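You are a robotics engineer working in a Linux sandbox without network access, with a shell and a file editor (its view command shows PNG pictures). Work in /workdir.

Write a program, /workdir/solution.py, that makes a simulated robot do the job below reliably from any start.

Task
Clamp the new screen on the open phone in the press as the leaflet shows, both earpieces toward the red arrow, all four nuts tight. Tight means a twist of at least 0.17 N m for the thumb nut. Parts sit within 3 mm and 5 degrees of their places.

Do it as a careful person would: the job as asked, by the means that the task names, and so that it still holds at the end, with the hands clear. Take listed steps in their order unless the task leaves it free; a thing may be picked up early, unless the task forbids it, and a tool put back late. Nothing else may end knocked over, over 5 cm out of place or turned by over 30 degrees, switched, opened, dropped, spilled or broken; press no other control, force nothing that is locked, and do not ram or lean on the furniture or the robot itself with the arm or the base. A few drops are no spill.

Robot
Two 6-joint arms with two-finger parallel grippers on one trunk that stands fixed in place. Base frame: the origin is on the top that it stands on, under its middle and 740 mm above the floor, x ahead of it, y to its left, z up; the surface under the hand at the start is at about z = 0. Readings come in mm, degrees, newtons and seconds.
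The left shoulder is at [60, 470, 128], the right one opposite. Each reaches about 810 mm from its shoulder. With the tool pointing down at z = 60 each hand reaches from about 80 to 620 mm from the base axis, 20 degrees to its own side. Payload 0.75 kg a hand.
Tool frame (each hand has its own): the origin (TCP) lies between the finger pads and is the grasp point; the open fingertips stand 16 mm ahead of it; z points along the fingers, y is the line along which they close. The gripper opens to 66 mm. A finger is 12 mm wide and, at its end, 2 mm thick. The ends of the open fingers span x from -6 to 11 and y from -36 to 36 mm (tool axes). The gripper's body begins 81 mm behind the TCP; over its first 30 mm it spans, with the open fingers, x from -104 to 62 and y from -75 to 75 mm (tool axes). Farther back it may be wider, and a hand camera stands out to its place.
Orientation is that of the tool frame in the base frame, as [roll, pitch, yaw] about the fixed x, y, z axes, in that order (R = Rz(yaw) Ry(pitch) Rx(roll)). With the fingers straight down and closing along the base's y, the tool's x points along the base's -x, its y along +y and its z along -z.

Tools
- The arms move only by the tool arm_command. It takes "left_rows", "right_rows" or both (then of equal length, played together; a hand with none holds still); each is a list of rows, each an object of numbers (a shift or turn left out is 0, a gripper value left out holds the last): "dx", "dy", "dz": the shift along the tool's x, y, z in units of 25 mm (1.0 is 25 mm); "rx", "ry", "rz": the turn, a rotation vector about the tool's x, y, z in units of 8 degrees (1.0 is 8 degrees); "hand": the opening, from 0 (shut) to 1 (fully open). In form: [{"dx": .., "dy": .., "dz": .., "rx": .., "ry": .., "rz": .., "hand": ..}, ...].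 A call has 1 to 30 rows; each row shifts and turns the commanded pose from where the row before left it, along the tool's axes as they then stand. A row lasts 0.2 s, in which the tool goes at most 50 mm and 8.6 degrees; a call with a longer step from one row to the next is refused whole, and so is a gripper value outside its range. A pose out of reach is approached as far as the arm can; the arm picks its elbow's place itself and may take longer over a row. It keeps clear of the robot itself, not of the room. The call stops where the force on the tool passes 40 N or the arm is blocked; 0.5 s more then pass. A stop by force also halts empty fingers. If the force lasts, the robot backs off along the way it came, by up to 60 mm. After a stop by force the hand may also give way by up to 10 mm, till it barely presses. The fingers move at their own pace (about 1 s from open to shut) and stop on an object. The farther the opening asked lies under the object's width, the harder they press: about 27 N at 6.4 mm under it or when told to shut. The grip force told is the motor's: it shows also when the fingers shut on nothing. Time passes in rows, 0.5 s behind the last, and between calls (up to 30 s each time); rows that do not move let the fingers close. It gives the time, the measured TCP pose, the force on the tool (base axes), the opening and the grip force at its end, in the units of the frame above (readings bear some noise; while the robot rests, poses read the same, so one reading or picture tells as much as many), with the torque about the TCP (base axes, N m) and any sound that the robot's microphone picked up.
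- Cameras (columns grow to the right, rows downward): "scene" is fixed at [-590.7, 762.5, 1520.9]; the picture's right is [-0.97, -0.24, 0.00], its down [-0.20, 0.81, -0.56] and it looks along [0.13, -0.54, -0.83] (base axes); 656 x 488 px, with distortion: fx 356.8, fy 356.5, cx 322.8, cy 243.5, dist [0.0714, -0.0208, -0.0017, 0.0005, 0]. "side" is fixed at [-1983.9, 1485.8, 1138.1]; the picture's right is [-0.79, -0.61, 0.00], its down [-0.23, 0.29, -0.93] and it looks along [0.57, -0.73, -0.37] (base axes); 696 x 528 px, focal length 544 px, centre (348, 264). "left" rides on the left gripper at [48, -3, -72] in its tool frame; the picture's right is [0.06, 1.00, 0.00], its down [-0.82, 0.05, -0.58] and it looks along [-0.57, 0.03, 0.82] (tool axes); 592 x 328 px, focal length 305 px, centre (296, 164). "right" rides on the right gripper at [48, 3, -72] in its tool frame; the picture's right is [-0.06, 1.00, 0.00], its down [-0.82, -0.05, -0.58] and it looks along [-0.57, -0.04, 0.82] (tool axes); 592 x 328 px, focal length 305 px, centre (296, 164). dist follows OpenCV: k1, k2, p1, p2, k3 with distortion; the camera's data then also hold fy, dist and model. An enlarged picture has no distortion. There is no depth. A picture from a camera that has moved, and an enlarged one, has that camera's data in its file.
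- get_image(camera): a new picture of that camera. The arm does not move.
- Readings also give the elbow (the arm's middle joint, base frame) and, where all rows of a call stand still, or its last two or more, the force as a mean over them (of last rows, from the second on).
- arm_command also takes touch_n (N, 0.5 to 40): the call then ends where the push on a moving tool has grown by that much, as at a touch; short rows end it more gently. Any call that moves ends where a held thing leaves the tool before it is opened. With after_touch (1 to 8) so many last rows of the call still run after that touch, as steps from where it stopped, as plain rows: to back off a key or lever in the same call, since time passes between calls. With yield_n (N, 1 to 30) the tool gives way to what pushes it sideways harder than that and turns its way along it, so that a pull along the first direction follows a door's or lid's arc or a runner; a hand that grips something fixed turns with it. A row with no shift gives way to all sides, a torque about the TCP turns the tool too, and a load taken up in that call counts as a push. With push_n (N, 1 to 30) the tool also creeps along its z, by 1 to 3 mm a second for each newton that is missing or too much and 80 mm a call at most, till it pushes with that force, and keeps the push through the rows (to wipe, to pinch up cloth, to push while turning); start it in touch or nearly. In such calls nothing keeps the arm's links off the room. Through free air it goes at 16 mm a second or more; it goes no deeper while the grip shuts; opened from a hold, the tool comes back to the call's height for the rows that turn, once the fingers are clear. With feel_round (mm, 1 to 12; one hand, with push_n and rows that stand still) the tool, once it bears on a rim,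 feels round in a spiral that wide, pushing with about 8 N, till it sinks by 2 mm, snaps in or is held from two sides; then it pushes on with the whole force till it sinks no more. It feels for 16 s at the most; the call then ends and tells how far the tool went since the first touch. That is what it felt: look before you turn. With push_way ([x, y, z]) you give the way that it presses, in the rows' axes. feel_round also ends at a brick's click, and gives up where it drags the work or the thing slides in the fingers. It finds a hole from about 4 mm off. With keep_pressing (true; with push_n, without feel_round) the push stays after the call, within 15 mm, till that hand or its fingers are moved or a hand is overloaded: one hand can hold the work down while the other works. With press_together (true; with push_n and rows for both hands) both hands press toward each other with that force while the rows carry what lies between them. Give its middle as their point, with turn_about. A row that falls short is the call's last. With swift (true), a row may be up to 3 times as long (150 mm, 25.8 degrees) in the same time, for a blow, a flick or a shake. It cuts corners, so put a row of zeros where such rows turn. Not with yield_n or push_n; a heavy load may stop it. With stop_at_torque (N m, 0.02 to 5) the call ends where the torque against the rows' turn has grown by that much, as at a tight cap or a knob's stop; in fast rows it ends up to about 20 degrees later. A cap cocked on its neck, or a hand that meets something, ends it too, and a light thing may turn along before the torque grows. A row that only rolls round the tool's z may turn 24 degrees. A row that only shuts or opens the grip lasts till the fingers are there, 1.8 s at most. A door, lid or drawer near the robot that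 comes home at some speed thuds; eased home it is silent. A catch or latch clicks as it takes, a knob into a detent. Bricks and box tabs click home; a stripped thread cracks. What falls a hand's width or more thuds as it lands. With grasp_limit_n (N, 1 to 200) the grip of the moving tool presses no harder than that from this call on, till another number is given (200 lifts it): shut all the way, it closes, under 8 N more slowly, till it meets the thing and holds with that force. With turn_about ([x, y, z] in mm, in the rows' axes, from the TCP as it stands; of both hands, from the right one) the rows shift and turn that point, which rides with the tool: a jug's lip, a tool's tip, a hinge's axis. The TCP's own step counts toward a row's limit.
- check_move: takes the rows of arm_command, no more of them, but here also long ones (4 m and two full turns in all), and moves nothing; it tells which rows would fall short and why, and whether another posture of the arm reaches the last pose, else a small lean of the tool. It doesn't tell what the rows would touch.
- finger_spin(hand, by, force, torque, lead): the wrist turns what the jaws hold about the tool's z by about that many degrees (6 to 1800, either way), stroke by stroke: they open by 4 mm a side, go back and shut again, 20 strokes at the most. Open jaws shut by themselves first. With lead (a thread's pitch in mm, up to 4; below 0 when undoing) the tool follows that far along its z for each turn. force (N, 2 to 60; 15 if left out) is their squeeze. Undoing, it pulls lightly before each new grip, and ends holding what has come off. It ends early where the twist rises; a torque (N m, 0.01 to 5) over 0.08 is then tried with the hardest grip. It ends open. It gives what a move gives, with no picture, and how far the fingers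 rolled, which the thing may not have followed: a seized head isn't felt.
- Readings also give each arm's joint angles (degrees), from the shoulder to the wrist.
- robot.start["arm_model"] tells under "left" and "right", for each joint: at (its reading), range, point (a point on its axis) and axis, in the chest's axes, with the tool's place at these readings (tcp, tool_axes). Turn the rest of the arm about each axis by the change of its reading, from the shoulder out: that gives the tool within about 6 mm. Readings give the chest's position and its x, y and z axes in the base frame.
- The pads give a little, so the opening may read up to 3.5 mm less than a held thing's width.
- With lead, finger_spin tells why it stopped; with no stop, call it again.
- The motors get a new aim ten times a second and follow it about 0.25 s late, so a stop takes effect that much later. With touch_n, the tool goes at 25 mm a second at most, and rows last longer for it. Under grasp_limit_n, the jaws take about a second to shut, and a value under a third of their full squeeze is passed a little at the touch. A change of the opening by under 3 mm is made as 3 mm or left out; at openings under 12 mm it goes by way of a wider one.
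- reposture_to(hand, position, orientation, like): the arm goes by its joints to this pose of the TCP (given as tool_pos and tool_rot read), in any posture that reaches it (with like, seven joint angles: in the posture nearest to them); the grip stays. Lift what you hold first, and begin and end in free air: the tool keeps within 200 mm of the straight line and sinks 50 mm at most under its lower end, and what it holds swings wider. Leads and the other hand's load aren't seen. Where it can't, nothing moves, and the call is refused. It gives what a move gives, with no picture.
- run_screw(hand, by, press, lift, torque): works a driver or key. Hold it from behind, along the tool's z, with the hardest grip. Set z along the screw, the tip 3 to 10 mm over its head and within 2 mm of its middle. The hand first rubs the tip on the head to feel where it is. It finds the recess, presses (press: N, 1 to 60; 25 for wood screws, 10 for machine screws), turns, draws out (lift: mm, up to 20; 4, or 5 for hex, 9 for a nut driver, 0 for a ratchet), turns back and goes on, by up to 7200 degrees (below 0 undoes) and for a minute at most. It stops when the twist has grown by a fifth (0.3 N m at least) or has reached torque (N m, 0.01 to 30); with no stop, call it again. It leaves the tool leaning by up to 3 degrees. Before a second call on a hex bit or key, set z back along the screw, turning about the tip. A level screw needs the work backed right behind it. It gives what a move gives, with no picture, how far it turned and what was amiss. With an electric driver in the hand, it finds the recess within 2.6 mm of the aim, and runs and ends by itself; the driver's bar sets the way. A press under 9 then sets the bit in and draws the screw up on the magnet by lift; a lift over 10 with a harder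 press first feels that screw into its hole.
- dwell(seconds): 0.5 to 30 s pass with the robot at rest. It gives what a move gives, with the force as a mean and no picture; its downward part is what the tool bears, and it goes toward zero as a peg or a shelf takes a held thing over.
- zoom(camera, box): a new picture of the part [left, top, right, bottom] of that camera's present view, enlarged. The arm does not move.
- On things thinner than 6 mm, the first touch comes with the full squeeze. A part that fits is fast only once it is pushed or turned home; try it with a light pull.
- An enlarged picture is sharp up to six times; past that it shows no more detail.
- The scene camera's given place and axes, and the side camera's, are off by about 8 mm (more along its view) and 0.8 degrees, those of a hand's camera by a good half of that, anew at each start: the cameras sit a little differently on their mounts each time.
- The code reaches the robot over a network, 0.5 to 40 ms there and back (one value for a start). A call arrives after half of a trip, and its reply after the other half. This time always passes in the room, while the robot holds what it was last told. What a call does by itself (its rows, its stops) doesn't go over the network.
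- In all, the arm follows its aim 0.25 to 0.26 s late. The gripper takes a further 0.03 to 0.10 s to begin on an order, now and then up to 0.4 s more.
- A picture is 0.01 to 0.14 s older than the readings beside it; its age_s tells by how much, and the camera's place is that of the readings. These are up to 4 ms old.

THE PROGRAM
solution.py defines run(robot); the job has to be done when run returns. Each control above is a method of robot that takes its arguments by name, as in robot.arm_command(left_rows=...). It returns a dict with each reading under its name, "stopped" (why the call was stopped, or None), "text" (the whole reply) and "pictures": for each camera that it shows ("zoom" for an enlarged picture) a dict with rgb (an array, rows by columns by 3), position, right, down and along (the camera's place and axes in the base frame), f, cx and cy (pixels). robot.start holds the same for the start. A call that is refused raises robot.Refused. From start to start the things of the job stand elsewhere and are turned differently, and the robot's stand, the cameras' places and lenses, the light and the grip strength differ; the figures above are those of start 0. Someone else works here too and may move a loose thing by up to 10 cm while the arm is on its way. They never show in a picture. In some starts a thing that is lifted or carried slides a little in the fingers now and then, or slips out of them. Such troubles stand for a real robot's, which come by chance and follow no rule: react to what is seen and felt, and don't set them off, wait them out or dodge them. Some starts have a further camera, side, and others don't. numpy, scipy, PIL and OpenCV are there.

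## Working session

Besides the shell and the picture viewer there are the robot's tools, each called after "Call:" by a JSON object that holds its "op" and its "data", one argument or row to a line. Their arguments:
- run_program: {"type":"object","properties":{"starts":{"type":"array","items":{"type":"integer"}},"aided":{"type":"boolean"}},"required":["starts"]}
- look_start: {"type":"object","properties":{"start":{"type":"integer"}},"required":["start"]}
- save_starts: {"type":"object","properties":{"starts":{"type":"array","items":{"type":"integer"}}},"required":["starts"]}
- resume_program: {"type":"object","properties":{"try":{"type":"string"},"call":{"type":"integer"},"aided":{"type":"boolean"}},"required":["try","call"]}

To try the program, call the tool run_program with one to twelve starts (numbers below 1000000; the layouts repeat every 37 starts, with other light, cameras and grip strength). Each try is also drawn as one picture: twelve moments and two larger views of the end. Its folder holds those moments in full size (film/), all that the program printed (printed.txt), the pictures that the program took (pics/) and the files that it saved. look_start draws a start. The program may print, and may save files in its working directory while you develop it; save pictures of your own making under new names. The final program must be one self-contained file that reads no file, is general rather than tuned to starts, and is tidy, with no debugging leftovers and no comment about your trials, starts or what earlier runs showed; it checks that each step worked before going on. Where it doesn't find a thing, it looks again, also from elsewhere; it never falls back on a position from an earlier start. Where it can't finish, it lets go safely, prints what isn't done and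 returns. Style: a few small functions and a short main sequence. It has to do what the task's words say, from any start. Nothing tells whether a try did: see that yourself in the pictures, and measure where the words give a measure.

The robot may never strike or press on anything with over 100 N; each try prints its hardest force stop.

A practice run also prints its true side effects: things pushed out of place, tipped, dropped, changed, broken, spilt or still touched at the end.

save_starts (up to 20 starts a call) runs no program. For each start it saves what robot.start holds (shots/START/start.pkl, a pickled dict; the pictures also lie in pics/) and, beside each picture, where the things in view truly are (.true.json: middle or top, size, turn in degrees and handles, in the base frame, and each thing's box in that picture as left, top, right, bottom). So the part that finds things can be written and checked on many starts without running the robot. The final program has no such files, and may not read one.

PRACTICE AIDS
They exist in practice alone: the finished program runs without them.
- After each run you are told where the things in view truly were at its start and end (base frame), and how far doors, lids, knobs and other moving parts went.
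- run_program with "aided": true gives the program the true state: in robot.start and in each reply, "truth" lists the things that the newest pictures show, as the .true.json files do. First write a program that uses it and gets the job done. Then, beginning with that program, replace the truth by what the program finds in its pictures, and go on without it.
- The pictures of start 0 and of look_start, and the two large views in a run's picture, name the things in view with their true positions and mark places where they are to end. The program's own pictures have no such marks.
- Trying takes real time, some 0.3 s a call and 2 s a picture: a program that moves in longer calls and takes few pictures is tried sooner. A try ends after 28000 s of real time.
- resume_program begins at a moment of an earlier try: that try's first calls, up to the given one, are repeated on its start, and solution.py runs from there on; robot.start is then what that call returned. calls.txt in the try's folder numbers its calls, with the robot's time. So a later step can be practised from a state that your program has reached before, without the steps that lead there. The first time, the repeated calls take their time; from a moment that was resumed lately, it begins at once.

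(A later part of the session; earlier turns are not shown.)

```bash
cd /workdir/dev; wc -l src/*.py; cat src/50_world.py; cat src/60_bench.py
```

```text
  122 src/10_geometry.py
   18 src/11_debug.py
   71 src/15_shapes.py
   73 src/16_parts.py
  147 src/20_edges.py
  235 src/30_arm.py
   79 src/40_calibrate.py
   89 src/50_world.py
   51 src/55_search.py
  170 src/60_bench.py
  107 src/65_stock.py
   81 src/66_survey.py
  200 src/70_handling.py
  133 src/75_nuts.py
  142 src/80_job.py
 1718 total


# ---------------------------------------------------------------- things and the room they take

class Kind:
    """A kind of thing: its size, its looks, and how it is gripped."""

    def __init__(self, name, size, radius, shape=None, turns=(0, 180), hold=0, bite=0, count=1):
        self.name, self.size, self.radius, self.shape, self.count = name, np.array(size, float), radius, shape, count
        self.turns = np.array([flat(yaw=turn) for turn in turns])  # the turns that leave it the same
        self.hold, self.bite = hold, bite  # depth of the grip's middle, and how far the fingertips go past it

    def lying(self, roll=0, yaw=0):
        """The pose of one that is rolled over this far, with its middle at the origin."""
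        return flat(yaw=yaw) @ pose(turn=(roll, 0, 0)) @ flat(z=self.size[2] / 2)


ROUND = range(0, 360, 30)
PIN = Kind('guide pin', (10, 10, 44), 5, pin_shape(42), ROUND, 12, 10, 4)
BED = Kind('bed', (121.5, 57.4, 8), 7, slab_shape(RED), hold=3, bite=3.8)
PHONE = Kind('phone', (121.5, 57.4, 8), 7, slab_shape(BLUE, marks=PHONE_MARKS), [0], 3, 3.8)
SCREEN = Kind('screen', (121.5, 57.4, 2.6), 7, slab_shape(ANY, marks=SCREEN_MARKS), [0], 1.5, 3)
PAD = Kind('pad', (121.5, 57.4, 8), 7, slab_shape(GREEN), hold=3, bite=3.8)
PLATE = Kind('pressure plate', (121.5, 57.4, 8), 7, slab_shape(ANY), hold=3, bite=3.8)
BAR = Kind('clamp bar', (89.6, 17.6, 10), 2, BAR_TOP, hold=4, bite=4.5, count=2)
NUT = Kind('thumb nut', (25, 25, 14), 12.5, nut_shape, range(15, 360, 30), 4.5, 5.5, 4)
PARTS = [BED, PHONE, SCREEN, PAD, BAR, PLATE, NUT, PIN]
PRESS = Kind('press', (200, 120, PRESS_TOP), 6.5, press_shape, [0])
STUD = Kind('stud', (6, 6, STUD_HEIGHT), 3)
RACK = Kind('rack', (150, 80, 14), 4, face(oblong(150, 80, 4, 4, WOOD)))
TRAY = Kind('tray', (230, 220, 6), 4, face(oblong(230, 220, 4, 6, WOOD)))
LEAFLET = Kind('leaflet', (420, 328, 160), 0, LEAFLET_FOOT)  # with the stand behind it
LEAFLET_SLOPE = pose((0, 0, 10), (54, 0, 0)) @ flat(y=LEAFLET.size[1] / 2)  # from its foot to its middle
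TRAY_RESTS = 14  # the parts lie on blocks of this height
RACK_HOLES = [(x, y, 34) for y in (20, -20) for x in (57, 19, -19, -57)]
TABLE = Kind('table', (4000, 4000, 100), 0)


class Thing:
    def __init__(self, kind, frame):
        self.kind, self.pose, self.seated, self.handed_over = kind, frame, False, False

    def distance(self, points):
        """How far points are outside the thing (below zero: inside)."""
        half, radius = self.kind.size / 2, self.kind.radius
        beyond = abs(apply(inv(self.pose), points) + half * UP) - half + [radius, radius, 0]
        beside = norm(np.maximum(beyond[..., :2], 0), axis=-1) + np.minimum(beyond[..., :2].max(-1), 0) - radius
        return np.hypot(np.maximum(beside, 0), np.maximum(beyond[..., 2], 0)) + np.minimum(np.maximum(beside, beyond[..., 2]), 0)

    @property
    def middle(self):
        return apply(self.pose, -self.kind.size[2] / 2 * UP)

    def points(self, margin=0):
        """Points on and in the thing, grown by a margin."""
        half, radius = self.kind.size / 2, self.kind.radius
        points = lattice(-half - margin, half + margin, 9)
        corners = points[:, :2] - np.clip(points[:, :2], radius - half[:2], half[:2] - radius)
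        points[:, :2] -= unit(corners) * np.maximum(norm(corners, axis=1, keepdims=True) - radius - margin, 0)
        return apply(self.pose, points - half * UP)


def lattice(low, high, pitch):
    axes = [np.linspace(a, b, 2 + int((b - a) / pitch)) for a, b in zip(low, high)]
    return np.stack(np.meshgrid(*axes), -1).reshape(-1, 3)


def post(x, y, radius, height):
    return Thing(Kind('post', (2 * radius, 2 * radius, height), radius), flat(x, y, height))


TIP, PAD_MIDDLE = 16.4, 1.5
FINGER_SECTIONS = np.array([[-81, -40, 35, 42], [-45, -24, 28, 24], [-20, -9, 18, 13], [TIP, -5, 9, 2.5]])  # z, x, x, thickness
FINGER = np.vstack([lattice((back, 0, z), (front, thickness, z), 6 if z > -40 else 16) for z in np.r_[TIP:-40:-5, -45:-82:-12]
                    for back, front, thickness in [[np.interp(z, *FINGER_SECTIONS[:, [0, k]].T) for k in (1, 2, 3)]]])
HAND = np.vstack([lattice((-108, -79, -111), (66, 79, -77), 18), lattice((32, -20, -77), (66, 20, -54), 18),
                  lattice((-45, -45, -240), (45, 45, -130), 30)])


def hand_points(opening):
    finger = FINGER + [0, opening / 2, 0]
    return np.vstack([finger, finger * [1, -1, 1], HAND])


def clearance(points, obstacles):
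    """The least distance of points from the obstacles, up to 20 mm."""
    middle = points.mean(0)
    near = norm(points - middle, axis=1).max() + 20
    return min([thing.distance(points).min() for thing in obstacles if thing.distance(middle) < near] + [20])


# ---------------------------------------------------------------- planning

CRUISE = 100  # nothing that travels hangs lower than this
PITCHES = (0, -8, 8, -16, 16, -24, 24, -32, 32, -45, 45, -55, 55)


Move = collections.namedtuple('Move', 'arm grip opening target')


def grip_of(kind, pitch, bite, shift=0):
    """The tool's pose in the frame of a thing that it grips."""
    middle = 0 if kind is NUT and not pitch else PAD_MIDDLE
    return flat(shift, 0, -kind.hold) @ DOWN @ pose(turn=(0, pitch, 0)) @ flat(-middle, 0, bite - TIP)


class Bench:
    """The arms and all that stands around them."""

    def __init__(self, robot):
        self.robot = robot
        self.arms = [Arm(robot, side) for side in ('right', 'left')]
        self.press, self.holes, self.studs, self.things, self.surveys = None, [], [], [], 0
        self.round = 0  # of tightening
        self.hints, self.ghosts = [], []  # where parts may stand, and finds that a close look did not bear out
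        self.fixtures = [Thing(TABLE, flat()), post(0, 0, 52, 50), post(0, 0, 36, 100), post(0, 0, 26, 600)]
        for arm in self.arms:
            x, y, _ = arm.links.shoulder
            self.fixtures += [post(x, y, 109, 20), post(x, y, 67, 170)]
            arm.home = flat(x + 260, y, 230) @ DOWN

    def loose(self, kind):
        return [thing for thing in self.things if thing.kind is kind and not thing.seated]

    def missing(self, kind):
        return kind.count - sum(thing.kind is kind for thing in self.things)

    def nearest(self, frame):
        return min(self.arms, key=lambda arm: norm(arm.links.shoulder - frame[:3, 3]))

    def vacant(self, place, kind=NUT):
        return not any(thing.kind is kind and thing.seated and apart(thing.pose, place) < 5 for thing in self.things)

    def tall(self):
        return [thing for thing in self.obstacles() if thing.kind is not TABLE and thing.points()[:, 2].max() > CRUISE - 10]

    def obstacles(self, but=None):
        return [thing for thing in self.fixtures + self.things if thing is not but and not any(thing is arm.load for arm in self.arms)]

    def strain(self, arm, tools):
        """How awkward poses are for an arm (infinite out of reach)."""
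        q = arm.joints_for(tools)
        tilt = np.degrees(np.arccos(np.clip(-tools[..., 2, 2], -1, 1)))
        cost = tilt / 8 + abs(q[..., 5]) / 90 + np.maximum(60 - q[..., 2], 0) / 7
        return np.where(arm.reaches(tools, WORK_ELBOW) & (tilt < 60) & (abs(tools[..., 2, 1]) < .3), cost, np.inf)

    def best_pose(self, arm, tools, lift, opening, obstacles):
        """Cost and index of the best among poses that the hand comes down to from lift mm above."""
        costs = np.maximum(self.strain(arm, tools), self.strain(arm, raised(tools, lift)))
        points, best = hand_points(opening), (np.inf, 0)
        for index in np.argsort(costs):
            if costs[index] >= best[0]:
                break
            hand = apply(tools[index], points)
            if clearance(hand, obstacles) > .7 and arm.keeps_clear(tools[index]):
                best = min(best, (costs[index] + max(7 - clearance(hand + 6 * UP, obstacles), 0) / 2, index))
        return best

    def plan(self, thing, targets, lift, arms, upright=False):
        """The best move that carries a thing to one of these targets, or None.  upright: with the tool along its z."""
        kind, obstacles, width, best = thing.kind, self.obstacles(thing), thing.kind.size[1], (np.inf, None)
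        lean = max(lean_of(thing.pose), lean_of(targets[0]))
        pitches = [0] if upright else PITCHES if lean < 15 else sorted(range(-174, 181, 6), key=abs)
        shifts = (0, 12, -12, 24, -24) if kind.size[0] > 50 else [0]
        sets = [kind.turns] if len(kind.turns) > 1 else [kind.turns, kind.turns @ flat(yaw=180)]
        for shallow, gap, shift, pitch, arm, turns in itertools.product((0, 1.5, 3, 5, 6, 8, 11), (6, 3.5), shifts, pitches, arms, sets):
            cost = abs(shift) / 5 + shallow / 3 + (6 - gap) / 3
            if cost + (abs(pitch) / 4 if lean < 15 else 0) >= best[0] or kind.hold + kind.bite - shallow < 1.4:
                continue
            grip, opening = grip_of(kind, pitch, kind.bite - shallow, shift), min(width + 2 * gap, FULL_OPENING)
            places = (targets[:, None] @ turns).reshape(-1, 4, 4)
            if cost + self.strain(arm, places @ grip).min() >= best[0]:
                continue
            take, i = self.best_pose(arm, thing.pose @ turns @ grip, min(lift, 15), opening, obstacles)
            if cost + take < best[0]:
                put, j = self.best_pose(arm, places @ grip, lift, width + 6, obstacles)
                if cost + take + put < best[0]:
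                    best = cost + take + put, Move(arm, turns[i] @ grip, opening, places[j] @ inv(turns[i]))
        return best[1]

    def far_over(self, move):
        """Whether a move stretches its arm far over to the other arm's side."""
        over = -move.target[1, 3] * np.sign(move.arm.links.shoulder[1])
        return over > 25 and self.strain(move.arm, move.target @ move.grip) > 2.8

    def plan_aside(self, thing, arms, goal):
        """The best move that sets a thing down in a free place on its way to a goal, as upright as it can, or None."""
        kind, spots, lean = thing.kind, lattice((110, -420, 10), (410, 300, 10), 20)[::2], lean_of(thing.pose)
        if kind is PIN and lean < 15:
            holes = [hole for hole in self.holes if all(other.distance(hole[:3, 3]) > 3 for other in self.things)]
            return self.plan(thing, np.array(holes), 15, arms) if holes else None
        room = np.min([other.distance(spots) for other in self.obstacles(thing) if other.kind is not TABLE], 0)
        spots = spots[(room > norm(kind.size[:2]) / 2 + 22) & (norm(spots - thing.middle, axis=1) > 35)] * [1, 1, 0]
        shoulder = self.nearest(goal).links.shoulder
        spots = spots[np.argsort(np.maximum(norm(spots - shoulder, axis=1), 500) + norm(spots - thing.middle, axis=1) / 4)]
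        for roll, batch in itertools.product((90, 98) if lean > 115 else (0, 18) if lean > 60 else [0], np.array_split(spots[:80], 8)):
            stances = [kind.lying(roll, yaw) @ kind.turns[0] for yaw in range(0, 360 if roll else 180 if kind.size[0] > 50 else 1, 30)]
            height = -Thing(kind, stances[0]).points()[:, 2].min()
            targets = [pose(spot + height * UP) @ stance for spot in batch for stance in stances]
            move = targets and self.plan(thing, np.array(targets), 15, arms)
            if move:
                return move

    def plan_push(self, thing, arm):
        """The pose of the shut fingers and the shift that best push a thing out into the open, or None."""
        kind, obstacles = thing.kind, self.obstacles()
        rim = lowered(oblong(*kind.size[:2], min(kind.radius, kind.size[1] / 2 - .1), 9), kind.size[2] - 5.5)
        places, ways = apply(thing.pose, rim[:, :3] + 12 * rim[:, 6:9]), -rim[:, 6:9] @ thing.pose[:3, :3].T * [1, 1, 0]
        rooms = np.min([other.distance(thing.middle + 45 * ways) for other in self.fixtures if other.kind is not TABLE], 0)
        levers = abs(np.cross(places - thing.middle, ways)[:, 2])
        tips = np.array([flat(yaw=yaw) @ DOWN @ pose(turn=(0, pitch, 0)) @ flat(-PAD_MIDDLE, 0, -TIP)
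                         for yaw in range(0, 360, 20) for pitch in (0, -16, 16, -32, 32)])
        for index in np.argsort(levers / 5 - rooms):
            tools = pose(places[index]) @ tips
            cost, best = self.best_pose(arm, tools, 15, 0, obstacles)
            if cost < np.inf:
                return tools[best], 55 * ways[index]

    # ------------------------------------------------------------ moving about

    def outline(self, arm, opening=None):
        """Points of the hand and its load, in the tool's frame."""
        points = hand_points(max(opening or 0, arm.opening))
        return np.vstack([points, Thing(arm.load.kind, arm.hold).points()]) if arm.load else points

    def travel(self, arm, goal, opening=None):
        """Go up, across and down to a pose; the other arm makes room first."""
        for other in self.arms:
            if other is not arm and apart(other.tool, other.home) > 30:
                self.cross(other, other.home)
        self.cross(arm, goal, opening)

    def cross(self, arm, goal, opening=None):
        """Take the hand to a pose, on a detour where the direct way passes the trunk or the leaflet too closely."""
        points, tall = self.outline(arm, opening), self.tall()
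        start, end = (arm.leaned(raised(tool, max(CRUISE - apply(tool, points)[:, 2].min(), 0))) for tool in (arm.tool, goal))
        if start[2, 3] > arm.tool[2, 3] + 3:
            arm.glide(start, 20)
        hubs = [pose(arm.links.shoulder * [1, .55, 0] + [190, 0, max(tool[2, 3], 160)] - tool[:3, 3]) @ tool for tool in (start, end)]
        out, back = (arm.leaned(pose(unit(tool[:3, 3] * [1, 1, 0]) * max(210 - norm(tool[:2, 3]), 0)) @ tool) for tool in (start, end))
        best = -np.inf, None
        for detour in ([], hubs[:1], hubs[1:], hubs, [out, *hubs, back]):
            course = sum(map(arm.course, [start, *detour], [*detour, end]), [])
            room = min(clearance(apply(arm.tool_at(q), points), tall) for q in course)
            if room > best[0] + 3:
                best = room, course
            if best[0] > 15:
                break
        if detour: log('   rooms', np.array([best[0]]), len(detour))
        arrived = arm.follow(best[1], opening) and arm.glide(goal, 15)
        if not (arrived or arm.q[2] < TRAVEL_ELBOW + 10 and norm(arm.tool[:3, 3] - goal[:3, 3]) < 70 and arm.glide(goal, 10)):
            raise Trouble('the %s arm was stopped on its way' % arm.side)

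    def vantages(self, arm, point, distance=190):
        cases = itertools.product(range(-150, 151, 30), (0, -15, 15, -30), (0,))
        tools = np.array([vantage(arm, point, bearing(arm, point) + yaw, pitch, roll, distance) for yaw, pitch, roll in cases])
        points, obstacles = self.outline(arm, FULL_OPENING), self.obstacles()
        return np.array([tool for tool in tools[arm.reaches(tools)]
                         if clearance(apply(tool, points), obstacles) > 10 and arm.keeps_clear(tool)])
```

```bash
cd /workdir/dev; cat src/75_nuts.py; cat src/80_job.py; cat x9.py
```

```text
# ---------------------------------------------------------------- turning the nuts
# The pose of a nut on its stud is reckoned from its turns, with x along a pair of the flats that the fingers hold.

THREAD_PITCH, NUT_OPENING, ACROSS_FLATS = 1, 42, 22.2
FLATS = np.array([flat(yaw=yaw) for yaw in range(0, 360, 45)])
NUT_SET, NUT_NEAR, NUT_HOME = 11.4, 6.4, 5.4  # a nut's top above its stud's: set on, just clear of the bar, and tight
ROUND_TURN, WIND_UP, FIRM = 90, 6, 15  # the most that a nut is turned in a round; how far the fingers give; no turn
SNUG, STALL = .13, .5  # N m: the rise in twist that ends a fast stroke, and the reading that ends a slow one
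TWISTS = (.16, .19, .22, .25, .28, .31, .34, .38, STALL)  # the readings that the rounds go up to
HAND_STIFFNESS = .045  # N m per degree


def stud_of(bench, nut):
    return min(bench.studs, key=lambda stud: apart(stud, nut.pose))


def height_of(bench, nut):
    return nut.pose[2, 3] - stud_of(bench, nut)[2, 3]


def roll_range(bench, arm, nut):
    """Between which angles the last joint can roll, from where it is, with the hand above a nut."""
    low, high = arm.links.limits[:, 5] + [14, -10]
    q, points, tall = arm.joints_for(raised(arm.tool, nut.pose[2, 3] + 6 - arm.tool[2, 3])), hand_points(NUT_OPENING), bench.tall()
    blocked = [roll for roll in np.arange(low, high, 10) if clearance(apply(arm.tool_at(np.r_[q[:5], roll]), points), tall) < 5]
    return (max([low] + [roll + 10 for roll in blocked if roll < q[5]]),
            min([high] + [roll - 10 for roll in blocked if roll >= q[5]]))


def turn_nut(bench, arm, nut, degrees, **limits):
    """False if the twist stopped the turn."""
    before = arm.q[5]
    free = arm.roll(degrees, **limits)
    turned = arm.q[5] - before
    nut.pose = nut.pose @ flat(z=-min(THREAD_PITCH * turned / 360, height_of(bench, nut) - NUT_HOME), yaw=-turned)
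    if limits: log('   turn %.0f' % turned, free, 'q6 %.0f' % arm.q[5], 'tq', arm.reply[arm.side + '_ft_torque'][2], 'op', arm.opening, (inv(nut.pose) @ arm.tool @ flat(z=6.4))[:3, 3].round(1), arm.reply[arm.side + '_contact_force'], arm.reply['clock'])
    return free


def regrip(arm, nut, low):
    """Open the fingers, roll them back as far as low and shut them on two flats of the nut."""
    for _ in range(4):
        tools = nut.pose @ FLATS @ grip_of(NUT, 0, NUT.bite)
        rolls = arm.joints_for(tools)[:, 5]
        first = np.where(rolls > low, rolls, np.inf).argmin()
        if abs(arm.opening - NUT_OPENING) > 3:
            arm.set_fingers(NUT_OPENING)
        arm.roll(rolls[first] - arm.q[5])
        arm.hover(tools[first], 1.1)
        arm.set_fingers(0)
        log('  regrip', arm.opening, 'q6 %.0f' % arm.q[5])
        nut.seated = abs(arm.opening - NUT.size[1]) < 4.5
        if not nut.seated:
            raise Trouble('the fingers do not find a nut on its stud')
        if arm.opening < ACROSS_FLATS + .8:
            return
        nut.pose = nut.pose @ flat(yaw=17)


def reach_for(bench, nut):
    """Take a hand above a nut on its stud; returns the arm and the angles between which it can roll."""
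    move = bench.plan(nut, nut.pose[None], 4, bench.arms, True)
    if not move:
        raise Trouble('a nut is out of reach')
    log('SCREW', move.arm.side, nut.pose[:3, 3].round(1), move.arm.reply['clock'])
    bench.travel(move.arm, move.arm.leaned(raised(nut.pose @ move.grip, 20)), NUT_OPENING)
    return move.arm, *roll_range(bench, move.arm, nut)


def check_nut(bench, arm, nut):
    """See that a nut is on its stud; False if not at the height reckoned, which is then corrected."""
    reckoned = nut.pose
    nut.seated = refit(bench, nut, [arm.close_up(nut.points(10))], 2, 1.5) and apart(nut.pose, reckoned) < 4
    if not nut.seated:
        raise Trouble('a nut is not on its stud')
    error = nut.pose[2, 3] - reckoned[2, 3]
    log('  nut', (nut.pose - reckoned)[:3, 3], 'reckoned %.2f' % (reckoned - stud_of(bench, nut))[2, 3])
    nut.pose = reckoned if abs(error) < 1.6 else raised(reckoned, error)
    return abs(error) < 1.6


def start_nut(bench, arm, place):
    """Turn the nut that the hand has set on a stud into the thread."""
    nut, arm.load = arm.load, None
    nut.pose, nut.seated = place @ flat(yaw=yaw_of(inv(place) @ arm.tool)), True
    turn_nut(bench, arm, nut, roll_range(bench, arm, nut)[1] - arm.q[5], stop_at_torque=SNUG)
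    let_go(arm)
    check_nut(bench, arm, nut)


def run_down(bench, nut):
    """Spin a nut down to just above its bar."""
    arm, low, high = reach_for(bench, nut)
    while (left := (height_of(bench, nut) - NUT_NEAR) * 360 / THREAD_PITCH) > 15:
        regrip(arm, nut, max(low, min(high - left - 45, -left / 2)))
        if not turn_nut(bench, arm, nut, min(left, high - arm.q[5]), stop_at_torque=SNUG):
            break
    let_go(arm)
    check_nut(bench, arm, nut)


def tighten(bench, nut, limit):
    """Turn a nut on in small steps until the twist reads this much, by ROUND_TURN at most; returns how far it went."""
    arm, low, high = reach_for(bench, nut)
    regrip(arm, nut, max(low, min(arm.q[5] - 25, high - ROUND_TURN - 45)))
    start, opening, torque = arm.q[5], arm.opening, 0
    trace = []
    for _ in range(40):
        turn_nut(bench, arm, nut, np.clip((limit + .08 - torque) / HAND_STIFFNESS, 2.5 if limit == STALL else 4, 9))
        torque = arm.reply[arm.side + '_ft_torque'][2]
        stalled = torque > limit or torque > STALL - .15 and arm.opening > opening + .6
        trace.append('%.0f:%.2f' % (arm.q[5] - start, torque))
        if stalled or arm.q[5] > min(start + ROUND_TURN, high) - 4:
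            break
    log('TQ', *trace, 'op', opening, arm.opening, stalled, limit)
    turned = arm.q[5] - start if stalled else ROUND_TURN
    nut.pose = nut.pose @ flat(yaw=min(torque / HAND_STIFFNESS, WIND_UP))
    let_go(arm)
    return turned if limit < STALL or turned > FIRM or check_nut(bench, arm, nut) else ROUND_TURN


def nut_order(bench, nuts):
    return sorted(nuts, key=lambda nut: np.arctan2(*(nut.middle - bench.press[:3, 3])[:2]))


def tighten_nuts(bench, nuts):
    """One round of the nuts, each time a little tighter, so that they share the load; True if none gave any more."""
    limit = TWISTS[bench.round]
    farthest = max([tighten(bench, nut, limit) for nut in nut_order(bench, nuts)])
    bench.round += farthest < ROUND_TURN and limit < STALL
    return limit == STALL and farthest <= FIRM


# ---------------------------------------------------------------- the job

def assembly(press, holes, studs):
    """The leaflet's steps: each kind of part with its places and its gates (see lower_into)."""
    steps, height = [(PIN, holes[:2], [PIN_DEPTH]), (PIN, holes[2:], [PIN_DEPTH])], 0
    for kind in (BED, PHONE, SCREEN, PAD, PLATE):
        steps.append((kind, [press @ flat(z=height + kind.size[2])], [STUD_HEIGHT - height, PIN_HEIGHT - height]))
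        height += kind.size[2]
    steps.append((BAR, [press @ flat(x, 0, height + BAR.size[2], 90) for x, _ in STUDS[::2]], [STUD_HEIGHT - height]))
    steps.append((NUT, [stud @ flat(z=NUT_SET) for stud in studs], [NUT.size[2] - NUT_SET]))
    return steps


def sits_at(thing, place):
    """Whether a thing is seen to sit in a place; if so, it counts as seated there."""
    kind = thing.kind
    errors = [twist(inv(place @ turn) @ thing.pose) for turn in kind.turns]
    x, y, z, *tilt, yaw = min(errors, key=lambda error: abs(error[5]))
    log('  sits', kind.name, np.round([x, y, z, *tilt, yaw], 1))
    if kind in (PIN, NUT):
        thing.seated = np.hypot(x, y) < 3 and -9 < z < 3 and norm(tilt) < 7
    else:
        thing.seated = np.hypot(x, y) < 4 and abs(z) < 3.2 and norm([*tilt, yaw]) < 2.8
    if thing.seated:
        thing.pose = on_axis(place, thing.pose) if kind is NUT else place
    return thing.seated


def make_way(bench, thing):
    """Move what keeps a thing from being carried to its place: what lies on it, itself, or its neighbours."""
    others = riders(bench, thing) or [thing] + neighbours(bench, thing, 25)
    if not (any(put_aside(bench, other) for other in others) or push_out(bench, others[0])):
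        raise Trouble('the %s cannot be gripped' % others[0].kind.name)


def install(bench, kind, places, gates):
    """Do the next thing toward filling these places; True once they are all filled."""
    free = np.array([place for place in places if bench.vacant(place, kind)])
    if not len(free):
        return True
    things = sorted(bench.loose(kind), key=lambda thing: (lean_of(thing.pose) > 15, apart(thing.pose, bench.press)))
    if not things:
        raise Trouble('a %s is not to be seen' % kind.name)
    plan = functools.partial(bench.plan, targets=free, lift=gates[0] + 3.5, upright=kind is NUT)
    moves = ((thing, plan(thing, arms=bench.arms)) for thing in things if not riders(bench, thing))
    thing, move = next((pair for pair in moves if pair[1]), (things[0], None))
    if not move:
        return make_way(bench, thing)
    if kind in (PIN, BAR) and bench.far_over(move) and not thing.handed_over:
        thing.handed_over = True
        if put_aside(bench, thing, move.target):
            return False
    arm = move.arm
    log('PICK', kind.name, arm.side, arm.reply['clock'])
    view = look_over(bench, arm, thing, thing.pose @ move.grip)
    if sits_at(thing, min(free, key=lambda place: apart(place, thing.pose))) or riders(bench, thing):
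        return False
    move = plan(thing, arms=[arm])
    if not move:
        return False
    log('  grip', twist(move.grip @ DOWN).round(), move.opening, arm.joints_for(thing.pose @ move.grip).round(), arm.joints_for(move.target @ move.grip).round())
    pick_up(bench, thing, move, view)
    lower_into(bench, arm, move.target, gates)
    place = min(free, key=lambda place: apart(place, move.target))
    if kind is NUT:
        start_nut(bench, arm, place)
    else:
        let_go(arm)
        thing.pose = move.target
        if not (refit(bench, thing, [arm.close_up(thing.points(10))], 1.3, 1.5) and sits_at(thing, place)):
            raise Trouble('the %s does not sit in its place' % kind.name)
    log('DONE', kind.name, arm.reply['clock'])


def clamp(bench, *step):
    """Do the next thing toward four tight nuts; True once they are tight."""
    nuts = [thing for thing in bench.things if thing.kind is NUT and thing.seated]
    high = [nut for nut in nuts if height_of(bench, nut) > NUT_NEAR + 1]
    if high:
        return run_down(bench, high[0])
    return install(bench, *step) and tighten_nuts(bench, nuts)


def free_hands(bench):
    """Put back what a hand still holds, and take the hands clear."""
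    for arm in bench.arms:
        arm.bias, arm.shift = np.zeros(6), np.zeros(3)
        thing, arm.load = arm.load, None
        arm.read(bench.robot.dwell(seconds=1))
        arm.sync()
        if thing and abs(arm.opening - thing.kind.size[1]) < 4.5:
            arm.load = thing
            with contextlib.suppress(Trouble):
                set_down(bench, arm, thing.pose)
        elif thing:
            thing.pose = arm.tool @ arm.hold
        if apart(arm.tool, arm.home) > 30 or arm.opening < 60:
            let_go(arm)
            bench.cross(arm, arm.home, FULL_OPENING)


def persist(bench, step, *details):
    """Repeat a step until it is done; after any trouble, free the hands and take stock anew."""
    troubles = []
    for _ in range(60):
        try:
            if troubles and troubles[-1]:
                free_hands(bench)
                if bench.press is not None:
                    take_stock(bench, look_around(bench))
                troubles.append(None)
            if step(bench, *details):
                return
        except Trouble as trouble:
            log('TROUBLE', trouble, max(arm.reply['clock'] for arm in bench.arms))
            troubles.append(trouble)
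            if sum(map(bool, troubles)) > 7:
                raise
    raise Trouble('a step does not come to an end')


def run(robot):
    bench = Bench(robot)
    try:
        free_hands(bench)
        persist(bench, get_bearings)
        *stack, nuts = assembly(bench.press, bench.holes, bench.studs)
        for step in stack:
            persist(bench, install, *step)
        persist(bench, clamp, *nuts)
        log('FINISHED')
    except Trouble as trouble:
        seated = [thing.kind for thing in bench.things if thing.seated]
        left = [kind.name for kind in PARTS if seated.count(kind) < kind.count]
        print('Not done: %s, as %s.' % (', '.join(left + ['tightening the nuts']), trouble))
    except Exception:
        import traceback; log(traceback.format_exc()); print(traceback.format_exc()[-600:])
    pickle.dump(dict(KEEP, start={k: (v if k != 'pictures' else {c: {x: y for x, y in p.items() if x != 'rgb'} for c, p in v.items()}) for k, v in robot.start.items()}, data=DATA, fixtures=names(bench.fixtures)), open('log.pkl', 'wb'))
    with contextlib.suppress(Trouble):
        free_hands(bench)


def truth_now(b,arm): return b.robot.get_image(camera=arm.side).get('truth') or []
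def tyaw(b,arm,at):
    t=min((t for t in truth_now(b,arm) if t['name']=='thumb nut'),key=lambda t:norm(np.array(t['centre'][:2])-at[:2,3]),default=None)
    return (t['yaw'],t['centre'],t['tilt']) if t and norm(np.array(t['centre'][:2])-at[:2,3])<12 else (None,None,None)
def fix(b,arm,nut,tag=''):
    y,c,tilt=tyaw(b,arm,nut.pose)
    if y is None or getattr(nut,'yaw0',None) is None: return log('TOTAL',tag,'unknown',y,c)
    e=(nut.yaw0-nut.total-y+180)%360-180;nut.total+=e
    log('TOTAL',tag,'%.0f'%nut.total,'yaw',y,c,tilt,'corr %.0f'%e,'flats %.0f'%((yaw_of(nut.pose)-y)%45-22.5),'h %.2f'%height_of(b,nut),arm.reply['clock'])
LAST={}
_turn,_start,_down,_tighten,_reach,_persist=turn_nut,start_nut,run_down,tighten,reach_for,persist
def turn_nut(b,arm,nut,deg,**k):
    q=arm.q[5];r=_turn(b,arm,nut,deg,**k);nut.total=getattr(nut,'total',0)+arm.q[5]-q;return r
def start_nut(b,arm,place):
    nut=arm.load;nut.yaw0,c,_=tyaw(b,arm,place);nut.total=0;log('CATCH',nut.yaw0,c,arm.reply[arm.side+'_contact_force'])
    _start(b,arm,place);fix(b,arm,nut,'start')
def reach_for(b,nut):
    r=_reach(b,nut);LAST['arm']=r[0];return r
def run_down(b,nut): _down(b,nut);fix(b,LAST['arm'],nut,'down')
def tighten(b,nut,limit): r=_tighten(b,nut,limit);fix(b,LAST['arm'],nut,'tight');return r

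NUT_NEAR=5.9
TWISTS=(.2,.2,.27,.34,STALL,STALL)
_run=run
def run(robot):
    LAST['v']=v=int(abs(sum(robot.start['right_tool_pos'])+sum(robot.start['pictures']['scene']['position']))*10)%4
    log('VARIANT',v)
    _run(robot)
def tighten_nuts(b,nuts):
    limit=TWISTS[b.round]
    for nut in nut_order(b,nuts):
        for _ in range(1 if b.round<2 else 7):
            if tighten(b,nut,limit)<ROUND_TURN:break
    b.round+=1
    return b.round==len(TWISTS)
def stepping(b,arm,nut,size,count,tag,stop=9):
    tq=[]
    for i in range(count):
        turn_nut(b,arm,nut,size);tq.append(arm.reply[arm.side+'_ft_torque'][2])
        if abs(tq[-1])>stop:break
    log(tag,*tq,'op',arm.opening,'q6 %.0f'%arm.q[5]);return tq
def probe(b,nut):
    arm,low,high=reach_for(b,nut);regrip(arm,nut,max(low+50,min(arm.q[5],high-110)))
    u=stepping(b,arm,nut,-2.5,7,'UNDO');stepping(b,arm,nut,3,8,'FWD',.5);let_go(arm);fix(b,arm,nut,'probe')
    return -np.mean(u[2:])
def again(b,nut,back):
    log('AGAIN',back)
    arm,low,high=reach_for(b,nut);left=back
    while left>10:
        regrip(arm,nut,min(high-50,max(low+5,left/2)));d=min(left,arm.q[5]-low);turn_nut(b,arm,nut,-d);left-=d
    let_go(arm);fix(b,arm,nut,'back')
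    left=back-150
    if left>10:
        arm,low,high=reach_for(b,nut)
        while left>10:
            regrip(arm,nut,max(low,min(high-left-45,-left/2)));d=min(left,high-arm.q[5]);turn_nut(b,arm,nut,d);left-=d
        let_go(arm);fix(b,arm,nut,'down')
    for _ in range(5):
        if tighten(b,nut,STALL)<ROUND_TURN:break
def persist(b,step,*d):
    _persist(b,step,*d)
    if step is clamp:
        log('CLAMPED',[(t['name'],t['centre'],t['yaw'],t['tilt']) for t in truth_now(b,LAST['arm'])])
        nuts=nut_order(b,[t for t in b.things if t.kind is NUT])
        loads=[probe(b,nut) for nut in nuts];log('LOADS',np.array(loads))
        o=np.argsort(loads)
        for i,back in zip(o,[(150,500),(300,1200),(500,150),(900,300)][LAST['v']]): again(b,nuts[i],back)
        loads=[probe(b,nut) for nut in nuts];log('LOADS',np.array(loads))
```

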